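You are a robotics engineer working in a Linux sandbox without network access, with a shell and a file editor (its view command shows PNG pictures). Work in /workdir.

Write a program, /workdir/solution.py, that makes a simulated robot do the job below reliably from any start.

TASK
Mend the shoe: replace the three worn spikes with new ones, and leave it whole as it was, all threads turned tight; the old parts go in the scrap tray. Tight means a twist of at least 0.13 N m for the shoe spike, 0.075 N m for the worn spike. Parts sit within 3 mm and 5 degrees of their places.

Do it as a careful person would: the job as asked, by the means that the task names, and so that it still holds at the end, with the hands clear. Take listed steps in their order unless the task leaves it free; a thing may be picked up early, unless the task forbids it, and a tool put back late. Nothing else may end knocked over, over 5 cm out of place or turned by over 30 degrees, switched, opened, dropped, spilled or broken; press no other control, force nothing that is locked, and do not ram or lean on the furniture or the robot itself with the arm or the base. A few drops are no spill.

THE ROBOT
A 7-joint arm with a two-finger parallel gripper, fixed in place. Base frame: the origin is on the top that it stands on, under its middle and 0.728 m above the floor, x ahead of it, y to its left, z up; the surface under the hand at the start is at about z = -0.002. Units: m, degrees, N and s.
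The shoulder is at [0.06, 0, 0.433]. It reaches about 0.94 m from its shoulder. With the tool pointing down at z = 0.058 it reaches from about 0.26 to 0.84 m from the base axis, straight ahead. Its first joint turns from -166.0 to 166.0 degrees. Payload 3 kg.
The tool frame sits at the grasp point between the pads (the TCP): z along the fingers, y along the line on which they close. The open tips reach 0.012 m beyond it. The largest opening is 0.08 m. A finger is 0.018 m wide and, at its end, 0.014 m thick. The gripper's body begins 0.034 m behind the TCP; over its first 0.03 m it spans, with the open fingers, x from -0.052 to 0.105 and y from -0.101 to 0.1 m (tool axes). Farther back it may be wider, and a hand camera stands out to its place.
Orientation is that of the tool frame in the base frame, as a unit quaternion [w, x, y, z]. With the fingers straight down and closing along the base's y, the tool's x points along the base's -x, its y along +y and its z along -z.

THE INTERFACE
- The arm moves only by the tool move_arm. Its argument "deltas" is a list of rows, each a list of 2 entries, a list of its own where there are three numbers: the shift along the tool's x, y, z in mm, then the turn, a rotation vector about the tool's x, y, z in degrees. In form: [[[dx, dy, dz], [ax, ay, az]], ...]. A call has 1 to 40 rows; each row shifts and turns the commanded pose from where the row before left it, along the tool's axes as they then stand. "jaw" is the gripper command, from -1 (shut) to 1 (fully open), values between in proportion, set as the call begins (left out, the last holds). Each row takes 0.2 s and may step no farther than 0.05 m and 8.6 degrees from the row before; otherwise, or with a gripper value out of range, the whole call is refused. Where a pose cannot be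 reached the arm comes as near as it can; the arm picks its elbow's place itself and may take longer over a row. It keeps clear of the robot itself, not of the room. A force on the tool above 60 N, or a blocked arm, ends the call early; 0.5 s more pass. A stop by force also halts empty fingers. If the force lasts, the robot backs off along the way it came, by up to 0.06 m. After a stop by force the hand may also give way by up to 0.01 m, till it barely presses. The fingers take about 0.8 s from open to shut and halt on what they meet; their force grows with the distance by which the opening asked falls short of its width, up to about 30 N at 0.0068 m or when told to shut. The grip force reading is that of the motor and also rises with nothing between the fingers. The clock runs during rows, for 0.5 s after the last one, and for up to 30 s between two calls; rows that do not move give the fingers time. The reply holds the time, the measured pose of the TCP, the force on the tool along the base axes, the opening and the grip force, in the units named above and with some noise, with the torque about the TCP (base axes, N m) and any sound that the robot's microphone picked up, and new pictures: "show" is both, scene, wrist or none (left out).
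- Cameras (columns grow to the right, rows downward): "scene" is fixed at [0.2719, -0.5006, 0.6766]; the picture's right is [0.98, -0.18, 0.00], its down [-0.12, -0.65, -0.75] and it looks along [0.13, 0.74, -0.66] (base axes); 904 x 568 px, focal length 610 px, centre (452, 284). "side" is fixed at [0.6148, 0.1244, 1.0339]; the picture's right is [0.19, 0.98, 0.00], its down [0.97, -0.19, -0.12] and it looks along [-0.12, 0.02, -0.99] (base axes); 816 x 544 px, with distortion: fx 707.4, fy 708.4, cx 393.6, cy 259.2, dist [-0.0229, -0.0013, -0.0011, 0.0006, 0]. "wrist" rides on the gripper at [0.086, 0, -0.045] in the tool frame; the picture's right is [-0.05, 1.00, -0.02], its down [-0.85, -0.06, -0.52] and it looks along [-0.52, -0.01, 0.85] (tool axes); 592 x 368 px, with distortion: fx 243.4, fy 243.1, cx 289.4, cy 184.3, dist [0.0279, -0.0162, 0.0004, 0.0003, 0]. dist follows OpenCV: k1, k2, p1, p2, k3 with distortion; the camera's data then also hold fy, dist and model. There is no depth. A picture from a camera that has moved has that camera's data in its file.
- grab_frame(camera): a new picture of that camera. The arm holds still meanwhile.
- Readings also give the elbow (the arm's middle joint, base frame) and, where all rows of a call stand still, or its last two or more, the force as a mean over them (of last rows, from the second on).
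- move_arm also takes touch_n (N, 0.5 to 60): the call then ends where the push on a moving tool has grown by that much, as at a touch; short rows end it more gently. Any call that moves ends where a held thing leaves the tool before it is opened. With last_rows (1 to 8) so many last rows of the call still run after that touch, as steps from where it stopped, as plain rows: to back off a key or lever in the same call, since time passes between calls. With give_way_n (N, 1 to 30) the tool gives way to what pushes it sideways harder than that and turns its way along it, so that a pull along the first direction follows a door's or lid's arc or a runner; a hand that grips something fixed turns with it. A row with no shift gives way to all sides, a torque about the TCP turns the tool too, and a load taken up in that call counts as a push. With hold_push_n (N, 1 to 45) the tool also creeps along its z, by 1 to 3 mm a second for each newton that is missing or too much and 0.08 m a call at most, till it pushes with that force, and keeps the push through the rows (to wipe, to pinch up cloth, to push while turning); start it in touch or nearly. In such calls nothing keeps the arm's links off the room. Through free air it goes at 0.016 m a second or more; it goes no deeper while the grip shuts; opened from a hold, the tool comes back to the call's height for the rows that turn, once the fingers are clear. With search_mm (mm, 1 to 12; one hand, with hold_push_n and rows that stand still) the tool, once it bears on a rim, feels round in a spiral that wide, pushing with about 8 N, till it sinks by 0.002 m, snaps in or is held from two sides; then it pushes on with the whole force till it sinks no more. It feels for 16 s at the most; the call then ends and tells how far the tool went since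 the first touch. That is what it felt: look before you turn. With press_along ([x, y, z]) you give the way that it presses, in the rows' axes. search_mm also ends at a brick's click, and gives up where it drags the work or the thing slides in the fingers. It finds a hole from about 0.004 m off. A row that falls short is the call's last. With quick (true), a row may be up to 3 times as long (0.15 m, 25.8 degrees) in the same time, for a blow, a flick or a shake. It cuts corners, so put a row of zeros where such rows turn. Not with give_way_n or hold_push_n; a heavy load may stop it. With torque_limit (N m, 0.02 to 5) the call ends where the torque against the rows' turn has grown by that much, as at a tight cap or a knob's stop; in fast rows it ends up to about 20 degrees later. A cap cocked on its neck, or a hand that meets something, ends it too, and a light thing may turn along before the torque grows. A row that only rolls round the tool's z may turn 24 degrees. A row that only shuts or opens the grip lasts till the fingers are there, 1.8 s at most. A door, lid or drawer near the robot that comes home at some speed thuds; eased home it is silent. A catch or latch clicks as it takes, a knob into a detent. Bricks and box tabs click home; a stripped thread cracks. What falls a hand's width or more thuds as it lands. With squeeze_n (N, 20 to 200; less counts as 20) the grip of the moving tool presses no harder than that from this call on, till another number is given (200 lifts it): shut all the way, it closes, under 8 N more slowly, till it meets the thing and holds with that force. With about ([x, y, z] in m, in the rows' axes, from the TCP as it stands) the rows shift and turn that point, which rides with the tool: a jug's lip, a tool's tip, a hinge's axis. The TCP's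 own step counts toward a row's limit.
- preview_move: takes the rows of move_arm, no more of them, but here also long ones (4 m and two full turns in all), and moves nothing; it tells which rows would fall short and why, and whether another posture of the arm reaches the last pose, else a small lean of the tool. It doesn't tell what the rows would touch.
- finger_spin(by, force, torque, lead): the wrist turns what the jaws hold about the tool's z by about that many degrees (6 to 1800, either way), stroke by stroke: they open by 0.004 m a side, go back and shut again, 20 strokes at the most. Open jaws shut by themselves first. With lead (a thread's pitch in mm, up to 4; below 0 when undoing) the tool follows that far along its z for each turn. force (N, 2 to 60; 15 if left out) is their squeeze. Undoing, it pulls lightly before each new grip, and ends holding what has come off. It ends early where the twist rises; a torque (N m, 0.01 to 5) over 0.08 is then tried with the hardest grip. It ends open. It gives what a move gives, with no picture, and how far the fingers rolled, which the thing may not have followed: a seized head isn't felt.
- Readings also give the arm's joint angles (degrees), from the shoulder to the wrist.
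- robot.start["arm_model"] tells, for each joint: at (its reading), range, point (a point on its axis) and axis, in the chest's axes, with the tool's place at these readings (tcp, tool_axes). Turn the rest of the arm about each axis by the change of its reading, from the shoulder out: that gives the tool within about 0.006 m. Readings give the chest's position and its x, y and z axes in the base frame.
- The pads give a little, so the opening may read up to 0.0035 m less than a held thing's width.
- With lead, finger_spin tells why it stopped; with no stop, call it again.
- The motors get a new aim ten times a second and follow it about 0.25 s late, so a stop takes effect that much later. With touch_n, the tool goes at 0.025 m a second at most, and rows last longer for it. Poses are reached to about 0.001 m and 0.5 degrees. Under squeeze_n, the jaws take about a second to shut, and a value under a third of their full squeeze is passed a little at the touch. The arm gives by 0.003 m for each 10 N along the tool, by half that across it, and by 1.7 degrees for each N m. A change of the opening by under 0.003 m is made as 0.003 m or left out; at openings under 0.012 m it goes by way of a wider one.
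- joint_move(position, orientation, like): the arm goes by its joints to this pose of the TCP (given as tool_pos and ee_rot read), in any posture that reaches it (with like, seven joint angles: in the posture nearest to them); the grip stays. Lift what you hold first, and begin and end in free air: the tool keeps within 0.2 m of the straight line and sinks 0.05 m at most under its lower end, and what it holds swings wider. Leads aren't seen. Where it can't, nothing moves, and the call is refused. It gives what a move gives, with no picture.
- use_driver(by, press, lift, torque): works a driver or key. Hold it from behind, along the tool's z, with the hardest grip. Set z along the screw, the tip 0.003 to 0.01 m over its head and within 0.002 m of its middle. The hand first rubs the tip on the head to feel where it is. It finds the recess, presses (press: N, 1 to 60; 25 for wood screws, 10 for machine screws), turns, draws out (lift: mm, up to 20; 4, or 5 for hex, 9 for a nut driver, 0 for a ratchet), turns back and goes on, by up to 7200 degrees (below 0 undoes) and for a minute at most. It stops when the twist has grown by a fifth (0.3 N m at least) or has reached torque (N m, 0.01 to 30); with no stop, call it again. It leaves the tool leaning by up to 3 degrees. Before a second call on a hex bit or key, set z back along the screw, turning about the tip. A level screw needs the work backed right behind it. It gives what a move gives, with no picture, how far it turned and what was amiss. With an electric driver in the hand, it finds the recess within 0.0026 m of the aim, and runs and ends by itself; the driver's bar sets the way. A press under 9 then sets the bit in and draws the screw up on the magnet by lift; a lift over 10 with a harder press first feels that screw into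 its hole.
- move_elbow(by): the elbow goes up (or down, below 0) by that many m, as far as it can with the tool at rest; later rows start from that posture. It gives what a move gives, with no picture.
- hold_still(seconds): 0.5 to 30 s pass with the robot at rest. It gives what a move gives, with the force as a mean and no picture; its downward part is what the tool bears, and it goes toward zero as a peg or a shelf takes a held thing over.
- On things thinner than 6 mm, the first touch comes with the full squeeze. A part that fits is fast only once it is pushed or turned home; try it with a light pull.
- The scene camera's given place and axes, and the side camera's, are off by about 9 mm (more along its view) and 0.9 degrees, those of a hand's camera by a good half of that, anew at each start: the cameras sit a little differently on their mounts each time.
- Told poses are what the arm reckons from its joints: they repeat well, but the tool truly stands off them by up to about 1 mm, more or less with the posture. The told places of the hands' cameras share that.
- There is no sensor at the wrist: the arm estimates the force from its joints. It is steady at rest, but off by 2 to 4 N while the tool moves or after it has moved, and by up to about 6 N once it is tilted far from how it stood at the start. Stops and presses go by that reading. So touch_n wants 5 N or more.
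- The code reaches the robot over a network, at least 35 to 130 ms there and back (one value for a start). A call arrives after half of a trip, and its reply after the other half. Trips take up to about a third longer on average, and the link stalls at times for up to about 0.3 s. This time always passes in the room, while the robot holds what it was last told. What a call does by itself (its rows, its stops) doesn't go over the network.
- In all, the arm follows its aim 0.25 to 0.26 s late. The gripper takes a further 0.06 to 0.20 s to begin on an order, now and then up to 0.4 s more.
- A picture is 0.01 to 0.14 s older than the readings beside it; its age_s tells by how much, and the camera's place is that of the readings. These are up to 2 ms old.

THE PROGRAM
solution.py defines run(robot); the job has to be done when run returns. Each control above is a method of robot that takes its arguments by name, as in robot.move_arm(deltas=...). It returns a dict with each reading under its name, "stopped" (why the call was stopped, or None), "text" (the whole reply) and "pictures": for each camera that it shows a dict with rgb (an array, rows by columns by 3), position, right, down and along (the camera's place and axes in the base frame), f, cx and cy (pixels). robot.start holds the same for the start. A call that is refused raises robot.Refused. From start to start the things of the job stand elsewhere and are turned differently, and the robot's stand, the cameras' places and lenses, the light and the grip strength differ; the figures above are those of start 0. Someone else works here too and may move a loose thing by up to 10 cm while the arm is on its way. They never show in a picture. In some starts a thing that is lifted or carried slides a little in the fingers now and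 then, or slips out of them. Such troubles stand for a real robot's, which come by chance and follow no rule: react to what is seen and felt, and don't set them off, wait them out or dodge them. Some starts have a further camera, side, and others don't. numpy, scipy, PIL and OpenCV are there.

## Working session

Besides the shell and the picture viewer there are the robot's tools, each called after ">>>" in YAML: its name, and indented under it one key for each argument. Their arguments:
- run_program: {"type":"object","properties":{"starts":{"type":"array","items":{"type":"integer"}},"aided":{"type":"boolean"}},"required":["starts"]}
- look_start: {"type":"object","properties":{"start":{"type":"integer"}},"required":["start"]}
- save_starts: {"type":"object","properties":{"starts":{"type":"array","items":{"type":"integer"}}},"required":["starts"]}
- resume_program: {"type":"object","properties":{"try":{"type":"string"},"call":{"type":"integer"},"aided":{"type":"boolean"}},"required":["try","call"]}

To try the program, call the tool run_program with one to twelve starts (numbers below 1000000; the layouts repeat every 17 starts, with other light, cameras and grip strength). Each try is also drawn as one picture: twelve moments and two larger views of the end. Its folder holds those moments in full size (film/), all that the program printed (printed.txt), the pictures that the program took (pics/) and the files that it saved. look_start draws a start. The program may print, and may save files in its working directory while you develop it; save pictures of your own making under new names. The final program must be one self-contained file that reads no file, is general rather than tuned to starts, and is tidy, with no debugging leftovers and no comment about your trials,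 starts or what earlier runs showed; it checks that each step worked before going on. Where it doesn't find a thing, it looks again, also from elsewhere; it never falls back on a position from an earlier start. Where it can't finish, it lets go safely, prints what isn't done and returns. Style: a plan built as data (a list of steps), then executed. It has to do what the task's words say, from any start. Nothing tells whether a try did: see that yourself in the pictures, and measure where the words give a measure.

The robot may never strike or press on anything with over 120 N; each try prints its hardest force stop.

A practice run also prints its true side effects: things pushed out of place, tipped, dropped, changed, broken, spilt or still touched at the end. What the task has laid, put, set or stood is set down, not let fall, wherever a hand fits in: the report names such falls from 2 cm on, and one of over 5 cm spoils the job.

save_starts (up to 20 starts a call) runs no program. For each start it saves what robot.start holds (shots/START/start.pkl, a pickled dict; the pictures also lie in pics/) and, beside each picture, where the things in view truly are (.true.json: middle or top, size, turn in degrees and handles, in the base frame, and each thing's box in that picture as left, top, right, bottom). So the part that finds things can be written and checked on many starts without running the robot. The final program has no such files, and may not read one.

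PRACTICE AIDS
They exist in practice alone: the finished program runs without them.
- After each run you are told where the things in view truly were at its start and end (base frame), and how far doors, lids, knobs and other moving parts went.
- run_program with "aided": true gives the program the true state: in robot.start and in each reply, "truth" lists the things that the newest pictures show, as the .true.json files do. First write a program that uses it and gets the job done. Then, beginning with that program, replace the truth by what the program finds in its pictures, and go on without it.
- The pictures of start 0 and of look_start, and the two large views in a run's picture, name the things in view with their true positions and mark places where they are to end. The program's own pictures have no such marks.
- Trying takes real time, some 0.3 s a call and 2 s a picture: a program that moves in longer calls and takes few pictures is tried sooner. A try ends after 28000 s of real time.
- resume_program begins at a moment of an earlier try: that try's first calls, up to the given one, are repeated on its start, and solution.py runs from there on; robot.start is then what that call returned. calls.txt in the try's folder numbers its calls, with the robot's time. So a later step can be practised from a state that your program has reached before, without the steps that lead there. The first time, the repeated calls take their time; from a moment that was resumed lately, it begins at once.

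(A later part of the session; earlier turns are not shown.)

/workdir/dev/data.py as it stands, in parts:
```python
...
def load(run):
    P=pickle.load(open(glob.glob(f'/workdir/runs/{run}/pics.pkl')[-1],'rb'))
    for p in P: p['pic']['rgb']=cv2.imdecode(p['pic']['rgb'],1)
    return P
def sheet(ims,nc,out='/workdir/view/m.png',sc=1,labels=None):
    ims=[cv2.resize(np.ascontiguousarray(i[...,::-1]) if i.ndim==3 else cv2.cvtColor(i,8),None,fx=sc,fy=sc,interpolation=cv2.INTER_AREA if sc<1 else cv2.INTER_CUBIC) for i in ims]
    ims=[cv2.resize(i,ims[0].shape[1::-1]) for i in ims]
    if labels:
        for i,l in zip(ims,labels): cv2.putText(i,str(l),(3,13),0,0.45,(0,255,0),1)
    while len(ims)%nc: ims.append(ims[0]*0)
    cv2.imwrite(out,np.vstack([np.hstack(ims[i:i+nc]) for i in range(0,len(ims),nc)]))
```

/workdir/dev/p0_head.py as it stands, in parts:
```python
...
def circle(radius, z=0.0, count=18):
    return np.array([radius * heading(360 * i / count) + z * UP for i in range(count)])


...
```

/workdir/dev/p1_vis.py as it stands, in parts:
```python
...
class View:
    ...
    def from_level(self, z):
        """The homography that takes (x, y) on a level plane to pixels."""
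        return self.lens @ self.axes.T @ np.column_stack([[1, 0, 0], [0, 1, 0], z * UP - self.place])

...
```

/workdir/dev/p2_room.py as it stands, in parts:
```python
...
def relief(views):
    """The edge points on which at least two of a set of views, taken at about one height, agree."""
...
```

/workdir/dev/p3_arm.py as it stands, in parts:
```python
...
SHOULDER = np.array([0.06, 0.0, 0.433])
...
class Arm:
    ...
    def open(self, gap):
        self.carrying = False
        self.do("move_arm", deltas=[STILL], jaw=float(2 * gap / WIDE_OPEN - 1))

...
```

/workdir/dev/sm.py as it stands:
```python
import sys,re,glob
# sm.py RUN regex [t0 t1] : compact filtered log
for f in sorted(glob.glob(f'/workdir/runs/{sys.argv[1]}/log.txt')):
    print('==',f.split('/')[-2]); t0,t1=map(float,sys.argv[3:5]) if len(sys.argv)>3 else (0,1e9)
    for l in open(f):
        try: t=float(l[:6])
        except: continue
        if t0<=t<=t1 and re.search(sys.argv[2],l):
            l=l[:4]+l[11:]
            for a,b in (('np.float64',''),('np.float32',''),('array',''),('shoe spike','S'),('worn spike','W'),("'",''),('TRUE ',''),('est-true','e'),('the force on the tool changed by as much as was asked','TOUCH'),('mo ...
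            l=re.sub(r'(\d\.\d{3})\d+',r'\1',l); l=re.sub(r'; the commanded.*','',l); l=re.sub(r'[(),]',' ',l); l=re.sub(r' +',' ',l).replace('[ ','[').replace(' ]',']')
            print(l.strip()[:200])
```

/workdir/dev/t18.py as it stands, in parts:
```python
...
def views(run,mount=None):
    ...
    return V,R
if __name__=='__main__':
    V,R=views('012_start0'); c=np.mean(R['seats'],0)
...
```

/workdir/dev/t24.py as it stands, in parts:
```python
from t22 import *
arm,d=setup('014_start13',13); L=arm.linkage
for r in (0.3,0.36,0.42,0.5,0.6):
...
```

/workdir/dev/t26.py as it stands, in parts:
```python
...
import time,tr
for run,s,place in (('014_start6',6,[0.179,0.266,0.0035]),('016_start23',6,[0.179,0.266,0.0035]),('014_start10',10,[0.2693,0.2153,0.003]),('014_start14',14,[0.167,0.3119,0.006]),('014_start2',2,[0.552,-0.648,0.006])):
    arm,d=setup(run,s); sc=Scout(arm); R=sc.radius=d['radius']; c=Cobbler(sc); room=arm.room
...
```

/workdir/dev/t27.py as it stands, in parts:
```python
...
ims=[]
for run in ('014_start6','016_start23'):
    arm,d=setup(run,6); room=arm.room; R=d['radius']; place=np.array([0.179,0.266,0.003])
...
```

```bash
cd /workdir/dev; python sm.py '017_start[19]' 'see|TRUE match|find_spare' 440 500;  python sm.py '017_start12' 'DROP|TROUBLE|TRUE match|set down|found|ranked' 470 1400 | cut -c1-110
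```

```text
== 017_start1
458 find_spare [0.842 -0.068 0.003] [[0.843 -0.068 0.001] 6]
476 see 0.0 off [-5. 2.7 -5.7] in line [-4.8 2.7 -5.9] axis [0.257 -0.338 0.905]
476 match S [0.88 -0.113 -0.001] e [41.9 35.9 -8.8] tilt 0 yaw 123.0 0.026
== 017_start9
476 find_spare [0.080 0.409 0.003] [[0.081 0.409 0.002] 6]
490 see 0.0 off [5.9 3. 5.8] in line [6.1 3. 5.6] axis [-0.715 0.596 -0.363]
490 match S [0.123 0.47 0.005] e [46.3 64.5 10.8] tilt 90 yaw 146.0 0.023
== 017_start12
480 match S [0.516 0.173 0.004] e [1. -0.3 -1.] tilt 0 yaw 105.0 0.023
487 match S [0.517 0.174 0.034] e [0.1 0. 0.7] tilt 0 yaw 105.0 0.023
502 DROP at [0.235 0.434 0.207]
526 found [[0.235 0.410 0.003]]
550 ranked 32.2 [0.235 0.410 0.012] [-105. -5. 0.] room 0.007
560 match S [0.235 0.411 0.004] e [0.2 -0. 5.6] tilt 180 yaw -113.0 0.023
562 ranked 95.9 [0.230 0.411 0.015] [104. 45. 0.] room 0.020
586 match S [0.235 0.411 0.004] e [-0.4 -0.2 2.2] tilt 180 yaw -113.0 0.023
593 match S [0.236 0.411 0.034] e [-1.5 0.3 3.3] tilt 180 yaw -113.0 0.023
593 ranked 111.9 [0.328 0.535 0.017] [86. -25. 0.] room 0.025
613 set down S [0.324 0.538 0.008] e [1.6 -1.3 2.4] tilt 90 yaw -121.0 0.023
641 ranked 0.0 [0.323 0.537 0.016] [25. 0. 0.] room 0.025
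646 match S [0.394 0.52 0.008] e [-20.7 72.3 -2.7] tilt 90 yaw -112.0 0.023
646 TROUBLE regain new the new spike is not where it was expected
695 ranked 0.0 [0.393 0.519 0.015] [25. 0. 0.] room 0.025
700 match S [0.394 0.52 0.008] e [0. 1.7 2.1] tilt 90 yaw -112.0 0.023
702 ranked 44.8 [0.388 0.521 0.015] [100. 45. 0.] room 0.025
716 match S [0.394 0.52 0.008] e [-1.4 -0.1 -0.7] tilt 90 yaw -112.0 0.023
723 match S [0.395 0.521 0.037] e [-1.2 0.8 -0.7] tilt 90 yaw -112.0 0.023
723 ranked 27.8 [0.272 0.619 0.015] [25. -25. 0.] room 0.021
734 set down S [0.27 0.626 0.004] e [2.4 -2.2 3.1] tilt 28 yaw -153.0 0.023
765 ranked 0.0 [0.270 0.626 0.013] [25. 0. 0.] room 0.025
772 match S [0.27 0.626 0.004] e [-0.3 -0.7 -1.1] tilt 28 yaw -153.0 0.023
774 ranked 3.0 [0.269 0.628 0.014] [40. 25. 0.] room 0.025
776 match S [0.27 0.626 0.004] e [1. -0.8 -1.8] tilt 28 yaw -153.0 0.023
784 match S [0.271 0.626 0.034] e [-1.7 -0.7 0.] tilt 29 yaw -153.0 0.023
797 DROP at [0.480 0.176 0.207]
820 found [[0.488 0.154 0.003]]
844 ranked 0.2 [0.488 0.155 0.012] [30. 0. 0.] room 0.024
855 match S [0.489 0.155 0.004] e [1.3 -0.4 4.6] tilt 180 yaw -106.0 0.023
857 ranked 83.7 [0.494 0.153 0.015] [-35. 45. 0.] room 0.025
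871 match S [0.489 0.155 0.004] e [-1.5 -0.2 1.4] tilt 180 yaw -106.0 0.023
878 match S [0.49 0.155 0.034] e [-2.6 -0.8 2.7] tilt 179 yaw -106.0 0.023
878 ranked 110.5 [0.583 0.074 0.017] [10. -25. 0.] room 0.025
888 set down S [0.589 0.075 0.008] e [-1.9 0.9 1.6] tilt 90 yaw -72.0 0.023
921 ranked 0.0 [0.589 0.074 0.015] [25. 0. 0.] room 0.025
928 match S [0.589 0.075 0.008] e [-1.7 -1.4 2.1] tilt 90 yaw -72.0 0.023
930 ranked 40.8 [0.594 0.075 0.015] [10. 45. 0.] room 0.025
944 match S [0.589 0.075 0.008] e [-2.2 -0.7 -1.] tilt 90 yaw -72.0 0.023
950 match S [0.589 0.075 0.037] e [-2.8 -1. -0.8] tilt 90 yaw -72.0 0.023
950 ranked 29.7 [0.534 -0.047 0.015] [10. -20. 0.] room 0.025
962 TROUBLE regain new the spike slipped out of the fingers
1015 ranked 0.1 [0.530 -0.046 0.012] [20. 0. 0.] room 0.025
1020 match S [0.531 -0.046 0.004] e [0.8 -0.8 -0.6] tilt 0 yaw -68.0 0.023
1028 match S [0.531 -0.047 0.033] e [-1.4 -0. 1.] tilt 1 yaw -68.0 0.023
1028 ranked 0.5 [0.657 -0.059 0.015] [10. 0. 0.] room 0.025
1037 set down S [0.656 -0.058 0.004] e [0.6 -0.7 2.8] tilt 0 yaw -60.0 0.023
```

```bash
cd /workdir/dev; for s in 3 11 15; do python sm.py 017_start$s 'DROP|TROUBLE|TRUE held|TRUE spare|found' 470 1400 | cut -c1-100 | sed 's/ yaw.*//'; done
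```

```text
== 017_start3
484 spare S [0.511 0.397 0.007] e [-0.7 -0.8 -2.7] tilt 90
537 held S [0.512 0.397 0.037] e [-0.6 -0.3 4.3] tilt 90
559 TROUBLE regain new the spike slipped out of the fingers
726 DROP at [0.651 0.277 0.207]
750 found [[0.695 0.332 0.000] [0.225 0.538 0.003]]
1018 TROUBLE regain new the spike slipped out of the fingers
1073 held S [0.227 0.538 0.032] e [-4.4 -0.6 4.] tilt 180
1109 spare S [0.048 0.53 0.007] e [-0.7 2.3 -2.9] tilt 90
1136 held S [0.048 0.531 0.038] e [-2.9 0.4 1.9] tilt 90
1173 spare S [0.116 0.582 0.003] e [0.3 -0.4 -2.] tilt 28
1204 held S [0.117 0.582 0.032] e [-2.1 -0.6 0.3] tilt 28
1212 TROUBLE regain new the spike slipped out of the fingers
1257 spare S [0.412 0.021 0.007] e [-0.4 -1.3 -3.9] tilt 90
1292 held S [0.412 0.021 0.037] e [-4. -0.4 0.1] tilt 90
1303 TROUBLE regain new the spike slipped out of the fingers
== 017_start11
471 spare S [0.392 0.415 0.151] e [-1. -0.2 1.2] tilt 180
497 held S [0.392 0.415 0.181] e [2.9 0.4 1.6] tilt 179
569 held S [0.15 0.669 0.03] e [-3.9 0.4 3.7] tilt 180
613 spare S [0.221 0.579 0.004] e [-1.7 0. -2.2] tilt 90
649 held S [0.221 0.58 0.034] e [-3.2 0.6 -1.4] tilt 90
687 spare S [0.446 0.532 0.0] e [-0.6 0.1 -0.9] tilt 28
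736 held S [0.445 0.532 0.028] e [1.2 0.3 0.7] tilt 36
791 spare S [0.352 0.524 0.0] e [0.2 -0.7 -1.5] tilt 28
867 held S [0.352 0.524 0.03] e [-0.6 0.1 1.2] tilt 28
879 TROUBLE regain new the new spike cant be gripped straight
900 spare S [0.285 0.555 0.0] e [-0.6 -1.2 -1.4] tilt 28
922 held S [0.285 0.555 0.031] e [-2.2 0.5 0.4] tilt 29
962 spare S [0.23 0.635 -0.001] e [-0.5 -0.1 -0.3] tilt 0
985 held S [0.23 0.634 0.031] e [0.2 0.4 -0.6] tilt 0
995 DROP at [0.528 0.398 0.202]
1019 found [[0.529 0.399 0.016]]
1041 spare S [0.529 0.401 0.016] e [0.1 -0.3 2.7] tilt 18
1093 held S [0.529 0.401 0.045] e [0.2 0.9 -0.6] tilt 19
1140 spare S [0.072 0.661 0.0] e [-1.7 0.9 -1.2] tilt 29
1174 held S [0.072 0.662 0.031] e [-2.2 0.3 -0.3] tilt 29
== 017_start15
480 spare S [0.397 0.103 0.004] e [0.7 0.6 -1.7] tilt 0
506 held S [0.397 0.103 0.034] e [-0.7 0.2 0.1] tilt 0
520 DROP at [0.481 0.282 0.208]
545 found [[0.599 0.230 0.002]]
565 spare S [0.599 0.23 0.004] e [0.3 0.7 -4.2] tilt 180
598 held S [0.599 0.23 0.033] e [-1.3 0.2 3.8] tilt 180
662 TROUBLE regain new the arm did not get to its place stopped in row 7: the arm was blocked hand o
711 held S [0.438 0.47 0.033] e [-3.7 0.9 2.7] tilt 178
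749 spare S [0.291 0.484 0.008] e [-0.9 1. -2.2] tilt 90
768 TROUBLE regain new the arm did not get to its place stopped in row 7: the arm was blocked hand o
790 spare S [0.291 0.484 0.008] e [-1.1 0.9 -2.1] tilt 90
828 held S [0.291 0.484 0.038] e [-2.8 0.4 -0.3] tilt 90
864 spare S [0.161 0.529 0.004] e [-0.2 1.3 -0.9] tilt 28
880 TROUBLE regain new the arm did not get to its place stopped in row 4: the arm was blocked hand o
```

```bash
cd /workdir/dev; grep -B2 "arm was blocked" ../runs/017_start15/log.txt | grep -v TROUBLE | cut -c1-330 | sed 's/move_arm//; s/ \+/ /g' | head -16; python sm.py 017_start11 'see |ranked|set down' 690 990 | cut -c1-120
```

```text
 657.6 171 . {'deltas': 1, 'jaw': -0.25} [0.4413, 0.4721, 0.0421] [25. 0. 0.] 0.0303 [-2.2, 1.6, -0.8] 0.15 [51, 50, 0, 107, 0, 23, -25]
 657.6 172 ranked 82.7 [0.4415 0.4771 0.0157] [35. 45. 0.] room 0.025
 660.6 172 ! {'deltas': 7} [0.442, 0.4617, 0.0448] [33. 32. -0.] 0.0303 [-3.5, 0.9, -0.3] 0.27 [60, 61, -7, 81, -9, 67, -22] the wrist leant on something, up to 90 N hardest press of base, trunk or arm so far: 70 N stops so far: 1 stopped in row 7: the arm was blocked (hand on something outside); the commanded pose 
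 662.2 172 ! {'deltas': 5} [0.4409, 0.4724, 0.0417] [25. 0. 0.] 0.0303 [-3.4, 0.5, 0.3] 0.07 [51, 50, 0, 107, -1, 23, -24] hardest press of base, trunk or arm so far: 70 N stops so far: 1
--
 763.6 189 ! {'deltas': 1, 'jaw': -0.25} [0.2898, 0.4855, 0.046] [25. -0. -0.] 0.0299 [-3.3, 1.4, 2.4] 0.0 [64, 43, 1, 123, -2, 13, -23] hardest press of base, trunk or arm so far: 70 N stops so far: 1
 763.6 190 ranked 49.4 [0.2879 0.4898 0.0157] [50. 45. 0.] room 0.025
 766.7 190 ! {'deltas': 7} [0.2905, 0.4752, 0.0469] [46. 37. -0.] 0.0299 [-3.1, 0.8, -0.6] 0.44 [80, 52, -10, 101, -17, 58, -25] the wrist leant on something, up to 56 N hardest press of base, trunk or arm so far: 70 N stops so far: 2 stopped in row 7: the arm was blocked (hand on something outside); the commanded p
 768.5 190 ! {'deltas': 6} [0.2904, 0.4851, 0.0457] [25. -0. -0.] 0.0299 [-1.4, 1.5, 0.5] 0.04 [64, 43, 1, 123, -2, 14, -24] hardest press of base, trunk or arm so far: 70 N stops so far: 2
--
 848.0 201 ! {'deltas': 1} [0.154, 0.5316, 0.2107] [-44. 27. -0.] 0.0298 [-3.7, -0.9, 0.7] 0.3 [85, 29, -11, 111, 24, 65, 24] hardest press of base, trunk or arm so far: 70 N stops so far: 2
 848.0 201 . picture 123
 849.9 201 ! {'deltas': 8} [0.1617, 0.5247, 0.21] [-9. 27. 0.] 0.0298 [-2.8, 1.0, -0.4] 0.38 [87, 31, -10, 108, 9, 69, 2] the wrist leant on something, up to 45 N hardest press of base, trunk or arm so far: 70 N stops so far: 3 stopped in row 7: the arm was blocked (hand on something outside); the commanded pose is
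 851.5 201 ! {'deltas': 5} [0.1542, 0.5318, 0.2107] [-44. 27. -0.] 0.0298 [-2.1, -1.0, 0.5] 0.15 [84, 29, -10, 111, 24, 64, 24] the wrist leant on something, up to 12 N hardest press of base, trunk or arm so far: 70 N stops so far: 3
 853.3 201 ! {'deltas': 16} [0.1606, 0.5275, 0.2108] [-14. 27. 0.] 0.0298 [-3.0, 0.9, -0.7] 0.4 [86, 31, -9, 107, 11, 70, 6] the wrist leant on something, up to 51 N hardest press of base, trunk or arm so far: 70 N stops so far: 4 stopped in row 6: the arm was blocked (hand on something outside); the commanded po
 854.7 201 ! {'deltas': 4} [0.1547, 0.5319, 0.2101] [-44. 27. -0.] 0.0298 [-2.2, 0.2, -0.1] 0.21 [84, 29, -10, 111, 24, 64, 24] the wrist leant on something, up to 6 N hardest press of base, trunk or arm so far: 70 N stops so far: 4
== 017_start11
696 ranked 10.6 [0.445 0.532 0.009] [200. -5. 0.] room 0.020
707 see 0.973 off [0.5 -0.1 -1.7] in line [-0.6 0. -0.7] axis [-0.361 -0.348 -0.864]
709 ranked 66.8 [0.448 0.534 0.009] [-20. 30. 0.] room 0.018
728 see 0.968 off [4.6 -0.2 -3.5] in line [-0.1 0.1 -0.2] axis [0.849 0.088 -0.519]
736 see 0.95 off [1.8 0.5 0.8] in line [0.8 0.5 1.4] axis [0.907 0.019 -0.420]
736 ranked 22.4 [0.349 0.531 0.009] [54. 45. 0.] room 0.023
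764 set down S [0.352 0.524 0.0] e [-1.3 2.8 2.7] tilt 28 yaw -99.0 0.026
801 ranked 14.6 [0.352 0.524 0.009] [195. -5. 0.] room 0.016
817 see 0.968 off [-2. 0.9 1.5] in line [-0.1 0.8 -0.2] axis [-0.863 0.331 -0.380]
819 ranked 80.1 [0.351 0.528 0.009] [35. 45. 0.] room 0.019
842 see 0.99 off [2.5 -0.5 -2.3] in line [-0.3 -0.4 -0.5] axis [0.920 -0.120 -0.372]
844 ranked 57.6 [0.349 0.528 0.009] [55. 45. 0.] room 0.020
860 see 0.987 off [3.3 -0.6 -2.1] in line [-0.1 -0.4 -0.1] axis [0.948 -0.030 -0.315]
867 see 0.964 off [2.8 0.3 -2.] in line [-0.2 0.5 -0.4] axis [0.948 -0.021 -0.316]
867 ranked 36.7 [0.287 0.560 0.010] [10. 45. 0.] room 0.021
877 set down S [0.285 0.555 0.0] e [0.2 -0.6 1.8] tilt 28 yaw -138.0 0.026
907 ranked 3.4 [0.284 0.553 0.009] [175. 0. 0.] room 0.024
911 see 0.966 off [0.6 0.3 -1.7] in line [-0.6 0.4 -0.7] axis [-0.431 0.152 -0.889]
913 ranked 33.1 [0.284 0.553 0.009] [195. 0. 0.] room 0.024
915 see 0.973 off [0.1 0.7 -1.5] in line [-0.7 0.7 -0.8] axis [-0.432 -0.008 -0.901]
922 see 0.958 off [0.6 -0. -1.2] in line [-0.4 0. -0.7] axis [-0.384 -0.027 -0.922]
922 ranked 3.8 [0.23 0.635 0.009] [-35. -20. 0.] room 0.025
941 set down S [0.23 0.635 -0.001] e [2. 1.6 1.5] tilt 0 yaw 3.0 0.026
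969 ranked 0.0 [0.229 0.634 0.009] [25. 0. 0.] room 0.025
977 see 0.988 off [0.6 -0.3 -1.7] in line [-0.6 -0.3 -0.7] axis [0.043 -0.001 -0.999]
985 see 0.985 off [-0.6 0.1 0.1] in line [-0.1 0.1 -0.2] axis [0.026 -0.004 -0.999]
```

```bash
cd /workdir/dev; python sm.py 017_start3 'see |ranked|set down|TROUBLE|find_spare|left the tool' 480 1020 | cut -c1-140
```

```text
== 017_start3
484 find_spare [0.509 0.397 0.007] [[0.511 0.491 0.003] 5 [0.510 0.396 0.007] 5 [0.704 0.421 0.004] 4]
491 ranked 50.0 [0.513 0.399 0.013] [0. 40. 0.] room 0.010
506 see 0.974 off [-1.3 -0.2 2.1] in line [0.6 -0.2 0.8] axis [0.142 -0.167 0.975]
508 ranked 147.2 [0.514 0.399 0.013] [0. 45. 0.] room 0.011
528 see 0.973 off [-1.5 -0.2 2.2] in line [0.6 -0.2 0.9] axis [0.162 -0.178 0.970]
537 see 0.98 off [2.7 -0.4 -0.7] in line [0.3 -0.4 0.6] axis [0.716 -0.180 0.674]
537 ranked 90.4 [0.175 0.522 0.013] [129. 45. 0.] room 0.025
557 ! {7} [0.175 0.522 0.206] [130. 33. 0.] 0.0 [0.7 1.6 -1.0] -0.06 [102 20 -24 134 -71 19 -60] heard: thud stopped in row 6: the held thin
559 TROUBLE regain new the spike slipped out of the fingers
580 find_spare [0.418 0.462 0.116] [[0.705 0.421 0.002] 6 [0.511 0.491 0.003] 5 [0.225 0.539 0.000] 5]
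606 find_spare [0.511 0.491 0.003] [[0.511 0.491 0.004] 4 [0.705 0.421 0.003] 3]
610 ranked 29.4 [0.514 0.49 0.013] [-70. 25. 0.] room 0.025
630 see 0.995 off [1.9 -0.4 -2.1] in line [-0.3 -0.3 -0.5] axis [0.450 -0.026 -0.892]
638 see 0.981 off [1.2 -0.4 -1.6] in line [-0.4 -0.4 -0.7] axis [0.384 -0.021 -0.922]
638 ranked 2.3 [0.179 0.528 0.016] [25. 25. 0.] room 0.025
688 find_spare [0.180 0.526 0.006] [[0.225 0.539 0.001] 6 [0.180 0.526 0.003] 6]
695 ranked 1.0 [0.180 0.526 0.011] [-25. 0. 0.] room 0.025
704 see 0.982 off [1.4 -0.5 -2.8] in line [-0.8 -0.4 -0.9] axis [0.048 0.000 -0.998]
710 see 0.898 off [0. -0.2 0.6] in line [0.3 -0.2 0.5] axis [0.025 0.008 -0.999]
772 find_spare [0.695 0.332 0.000] [[0.695 0.332 0.000] 6 [0.705 0.421 0.003] 6]
780 ranked 7.0 [0.695 0.332 0.011] [25. 0. 0.] room 0.018
787 see 0.992 off [0.2 -0.3 1.6] in line [0.9 -0.3 1.] axis [-0.143 -0.018 0.989]
789 ranked 104.2 [0.696 0.333 0.012] [25. 15. 0.] room 0.018
792 see 0.996 off [0.7 -0.1 0.7] in line [0.6 -0.1 0.7] axis [-0.351 -0.018 0.936]
799 see 0.994 off [-1.2 0.2 0.9] in line [0.1 0.2 0.2] axis [-0.309 0.000 0.950]
799 ranked 137.0 [0.637 0.141 0.017] [25. -25. 0.] room 0.025
841 find_spare [0.642 0.145 0.006] [[0.645 0.151 0.000] 6 [0.704 0.420 0.005] 4]
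850 ranked 0.0 [0.645 0.151 0.011] [25. 0. 0.] room 0.025
858 see 0.991 off [0.7 -0.2 0.3] in line [0.4 -0.2 0.5] axis [-0.144 -0.018 0.989]
860 ranked 84.3 [0.648 0.146 0.013] [-65. 45. 0.] room 0.025
870 see 0.998 off [1.8 -0.1 -1.2] in line [0. -0.1 0.] axis [-0.739 -0.029 0.672]
877 see 0.992 off [-0.8 -0.1 0.3] in line [-0. -0.2 -0.1] axis [-0.702 -0.015 0.711]
877 ranked 112.5 [0.590 -0.003 0.015] [25. -25. 0.] room 0.022
912 find_spare [0.6 0.000 0.006] [[0.597 -0.005 0.006] 6]
920 ranked 0.0 [0.597 -0.005 0.014] [25. 0. 0.] room 0.025
928 see 0.996 off [-2.1 0.1 0.4] in line [-0.6 0. -0.8] axis [-0.997 -0.026 0.058]
929 ranked 43.5 [0.602 -0.003 0.013] [25. 45. 0.] room 0.025
942 see 0.979 off [0.4 -0. -1.7] in line [-0.7 -0. -1.1] axis [-0.776 0.003 -0.630]
950 see 0.985 off [0.2 0.2 0.3] in line [0.2 0.2 0.3] axis [-0.751 0.013 -0.659]
950 ranked 29.1 [0.715 -0.001 0.014] [25. -25. 0.] room 0.019
983 find_spare [0.72 0.000 0.006] [[0.721 0.002 0.004] 6]
989 ranked 0.0 [0.721 0.002 0.011] [25. 0. 0.] room 0.025
997 see 0.983 off [-0.5 0. -1.7] in line [-1. 0. -1.2] axis [-0.413 0.069 -0.908]
998 ranked 1.7 [0.723 0.004 0.013] [35. 25. 0.] room 0.025
1001 see 0.979 off [1.2 -0.3 -2.8] in line [-0.9 -0.2 -1.2] axis [-0.003 -0.017 -0.999]
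1007 see 0.984 off [3. -0. -1.] in line [0.3 0. 0.5] axis [-0.062 -0.030 -0.997]
1007 ranked 1.4 [0.050 0.538 0.016] [25. -5. 0.] room 0.025
1016 ! joint_move {position: [0.05 0.54 0.37] orientation: [-0.0 0.85 -0.53 -0.0] like: [91.01 2.71 -0.0 125.38 -0.01 51.88 -25.05]} [0.647 
1018 TROUBLE regain new the spike slipped out of the fingers
```

View /workdir/runs/017_start15/film.png

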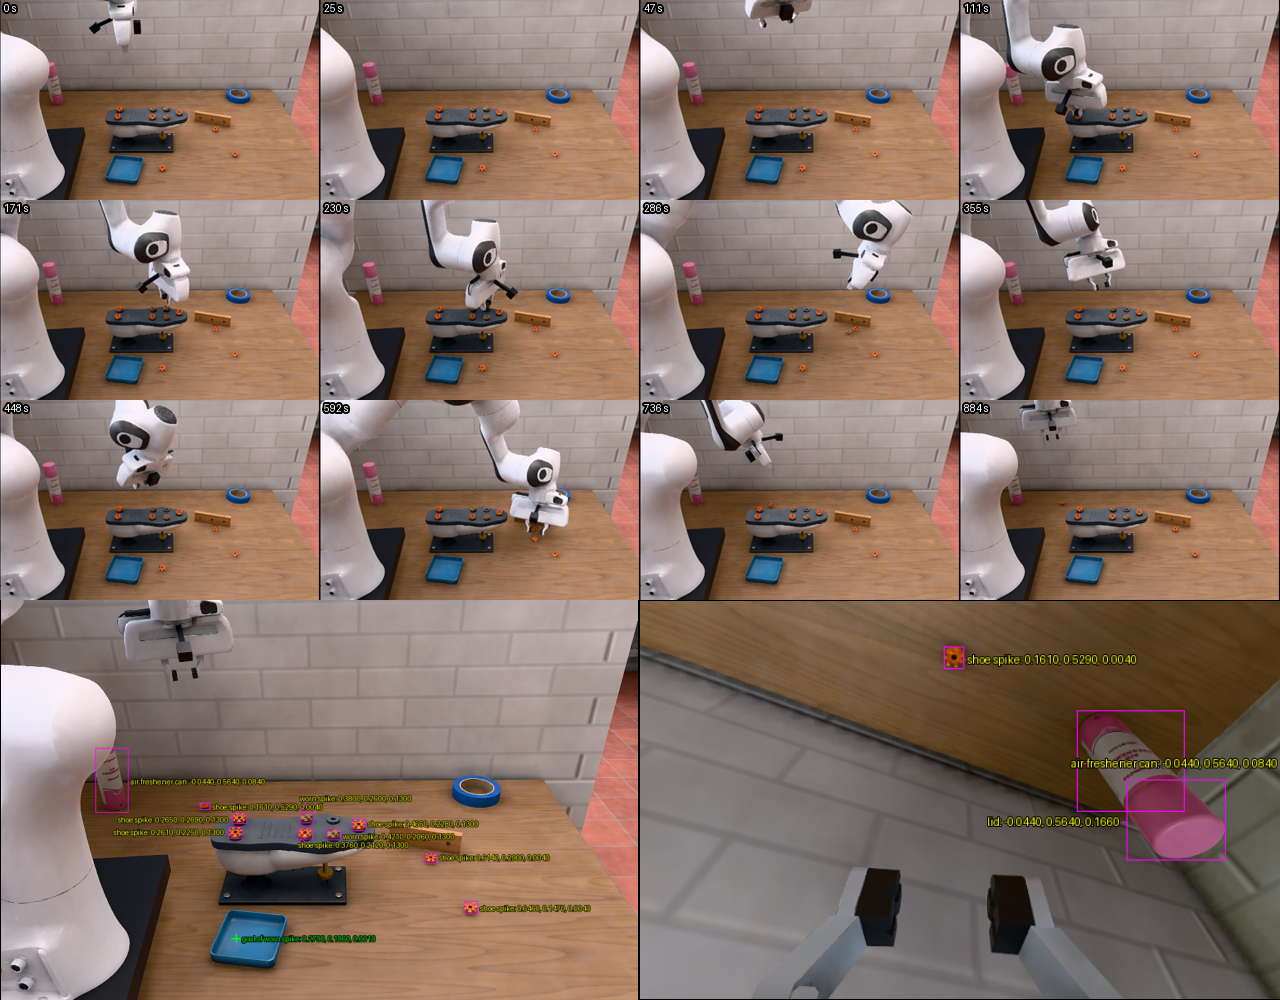

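```bash
cd /workdir/dev; grep -l "leant on" ../runs/*/log.txt; cat cl.py t21.py | head -60
```

```text
../runs/017_start15/log.txt
../runs/017_start3/log.txt
from t12 import *
import sys
ims=[]
for run in sys.argv[1:]:
    R=pickle.load(open(glob.glob(f'/workdir/runs/{run}/room.pkl')[-1],'rb')); C=R['tops']; c=np.mean(R['seats'],0)
    ims+=[draw(C,c,0.5,0.002),draw(C,c,0.2,0.0008)]
    h=C[(apart(C,c)<0.2)&(C[:,2]>c[2]+0.015)]; print(run,len(C),c,len(h),np.histogram(h[:,2]-c[2],np.arange(0.015,0.2,0.01))[0])
sheet(ims,4 if len(ims)>2 else 2)
from t18 import *
import sys
ims=[]
for run in sys.argv[1:]:
    V,R=views(run); C=R['tops']; c=np.mean(R['seats'],0); px=0.0028; im=draw(C,c,0.56,px); n=len(im)
    T={(t['name'],tuple(t['centre'])):t for v in V[:19] for t in v.truth or [] if 'centre' in t and 'spike' not in t['name']}
    for t in T.values():
        p=t['centre']; r=max(t['size'][:2])/2; near=C[apart(C,p)<r+0.01]
        cv2.circle(im,(int(n/2-(p[1]-c[1])/px),int(n/2-(p[0]-c[0])/px)),int(r/px),(255,255,255))
        if apart(p,c)<0.6: print(run,t['name'],'top',t['foot_top_z'][1],'seen',len(near),near[:,2].max(initial=0).round(3))
    ims+=[im,V[3].rgb[:,112:480].astype(np.uint8)]
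sheet(ims,4,sc=0.9)
```

```bash
cd /workdir/dev; grep "leant on" ../runs/017_start3/log.txt | cut -c1-220| sed 's/ \+/ /g'; cat > t28.py <<'E'
from t18 import *
import sys,os
RUNS=['013_start0','017_start1','014_start2','017_start3','013_start4','013_start5','014_start6','014_start7','014_start8','017_start9','014_start10','017_start11','017_start12','014_start13','014_start14','017_start15']
def get(run):
    V,R=views(run); f=f'/tmp/rel_{run}.pkl'
    if not os.path.exists(f): pickle.dump([relief(V[:6]),relief(V[6:14])],open(f,'wb'))
    return V,R,pickle.load(open(f,'rb'))
if __name__=='__main__':
  ims=[]
  for run in RUNS:
    V,R,rel=get(run); c=np.mean(R['seats'],0); N=320; S=N/1.9
    H=np.array([[1/S,0,c[0]-N/2/S],[0,-1/S,c[1]+N/2/S],[0,0,1]])
    acc=np.zeros((N,N,3)); w=np.zeros((N,N))
    for v in V[:14]:
        W=lambda im:cv2.warpPerspective(im,v.from_level(R['table'])@H,(N,N),flags=cv2.INTER_LINEAR|cv2.WARP_INVERSE_MAP)
        u=W(v.usable); acc+=W(v.rgb)*u[...,None]; w+=u
    im=(acc/np.maximum(w,1)[...,None]).astype(np.uint8)
    px=lambda p:np.column_stack([(p[:,0]-c[0])*S+N/2,N/2-(p[:,1]-c[1])*S]).astype(np.int32)
    def dots(P,col):
        q=px(P); q=q[np.all((q>=0)&(q<N),axis=1)]; im[q[:,1],q[:,0]]=col
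    P=np.vstack(rel); h=P[:,2]-R['table']
    dots(P[h<-0.6],(0,0,255)); dots(P[(h>-0.6)&(h<-0.05)],(255,0,255)); dots(P[h>0.04],(0,255,0))
    cv2.polylines(im,[cv2.convexHull(px(R['ground']))],True,(255,255,255)); cv2.circle(im,tuple(px(SHOULDER[None])[0].tolist()),int(0.9*S),(255,255,0))
    cv2.putText(im,run[9:],(3,14),0,0.5,(255,255,255)); ims.append(im)
  sheet(ims,4)
E
time python t28.py
```

```text
1159.7 251 ! move_arm {'deltas': 8} [0.1267, 0.5986, 0.2265] [-18. 21. 0.] 0.032 [0.4, -0.7, -1.2] -0.09 [74, 35, 10, 97, 1, 68, 17] the wrist leant on something, up to 31 N hardest press of base, trunk or arm so 
1161.1 251 ! move_arm {'deltas': 4} [0.1266, 0.5977, 0.2251] [-43. 21. -0.] 0.032 [0.8, -0.5, -0.3] -0.05 [73, 33, 8, 102, 10, 62, 34] the wrist leant on something, up to 9 N hardest press of base, trunk or arm so 
1162.8 251 ! move_arm {'deltas': 16} [0.1288, 0.5978, 0.2255] [-16. 20. 0.] 0.032 [-0.3, -0.9, -0.6] 0.18 [73, 35, 11, 97, -1, 68, 15] the wrist leant on something, up to 56 N hardest press of base, trunk or arm s
1164.2 251 ! move_arm {'deltas': 4} [0.1269, 0.5978, 0.2244] [-43. 21. -0.] 0.032 [1.7, -0.8, -1.2] 0.03 [72, 33, 9, 101, 9, 62, 34] the wrist leant on something, up to 15 N hardest press of base, trunk or arm so f
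real	3m52.969s
user	5m1.271s
sys	0m26.239s
```

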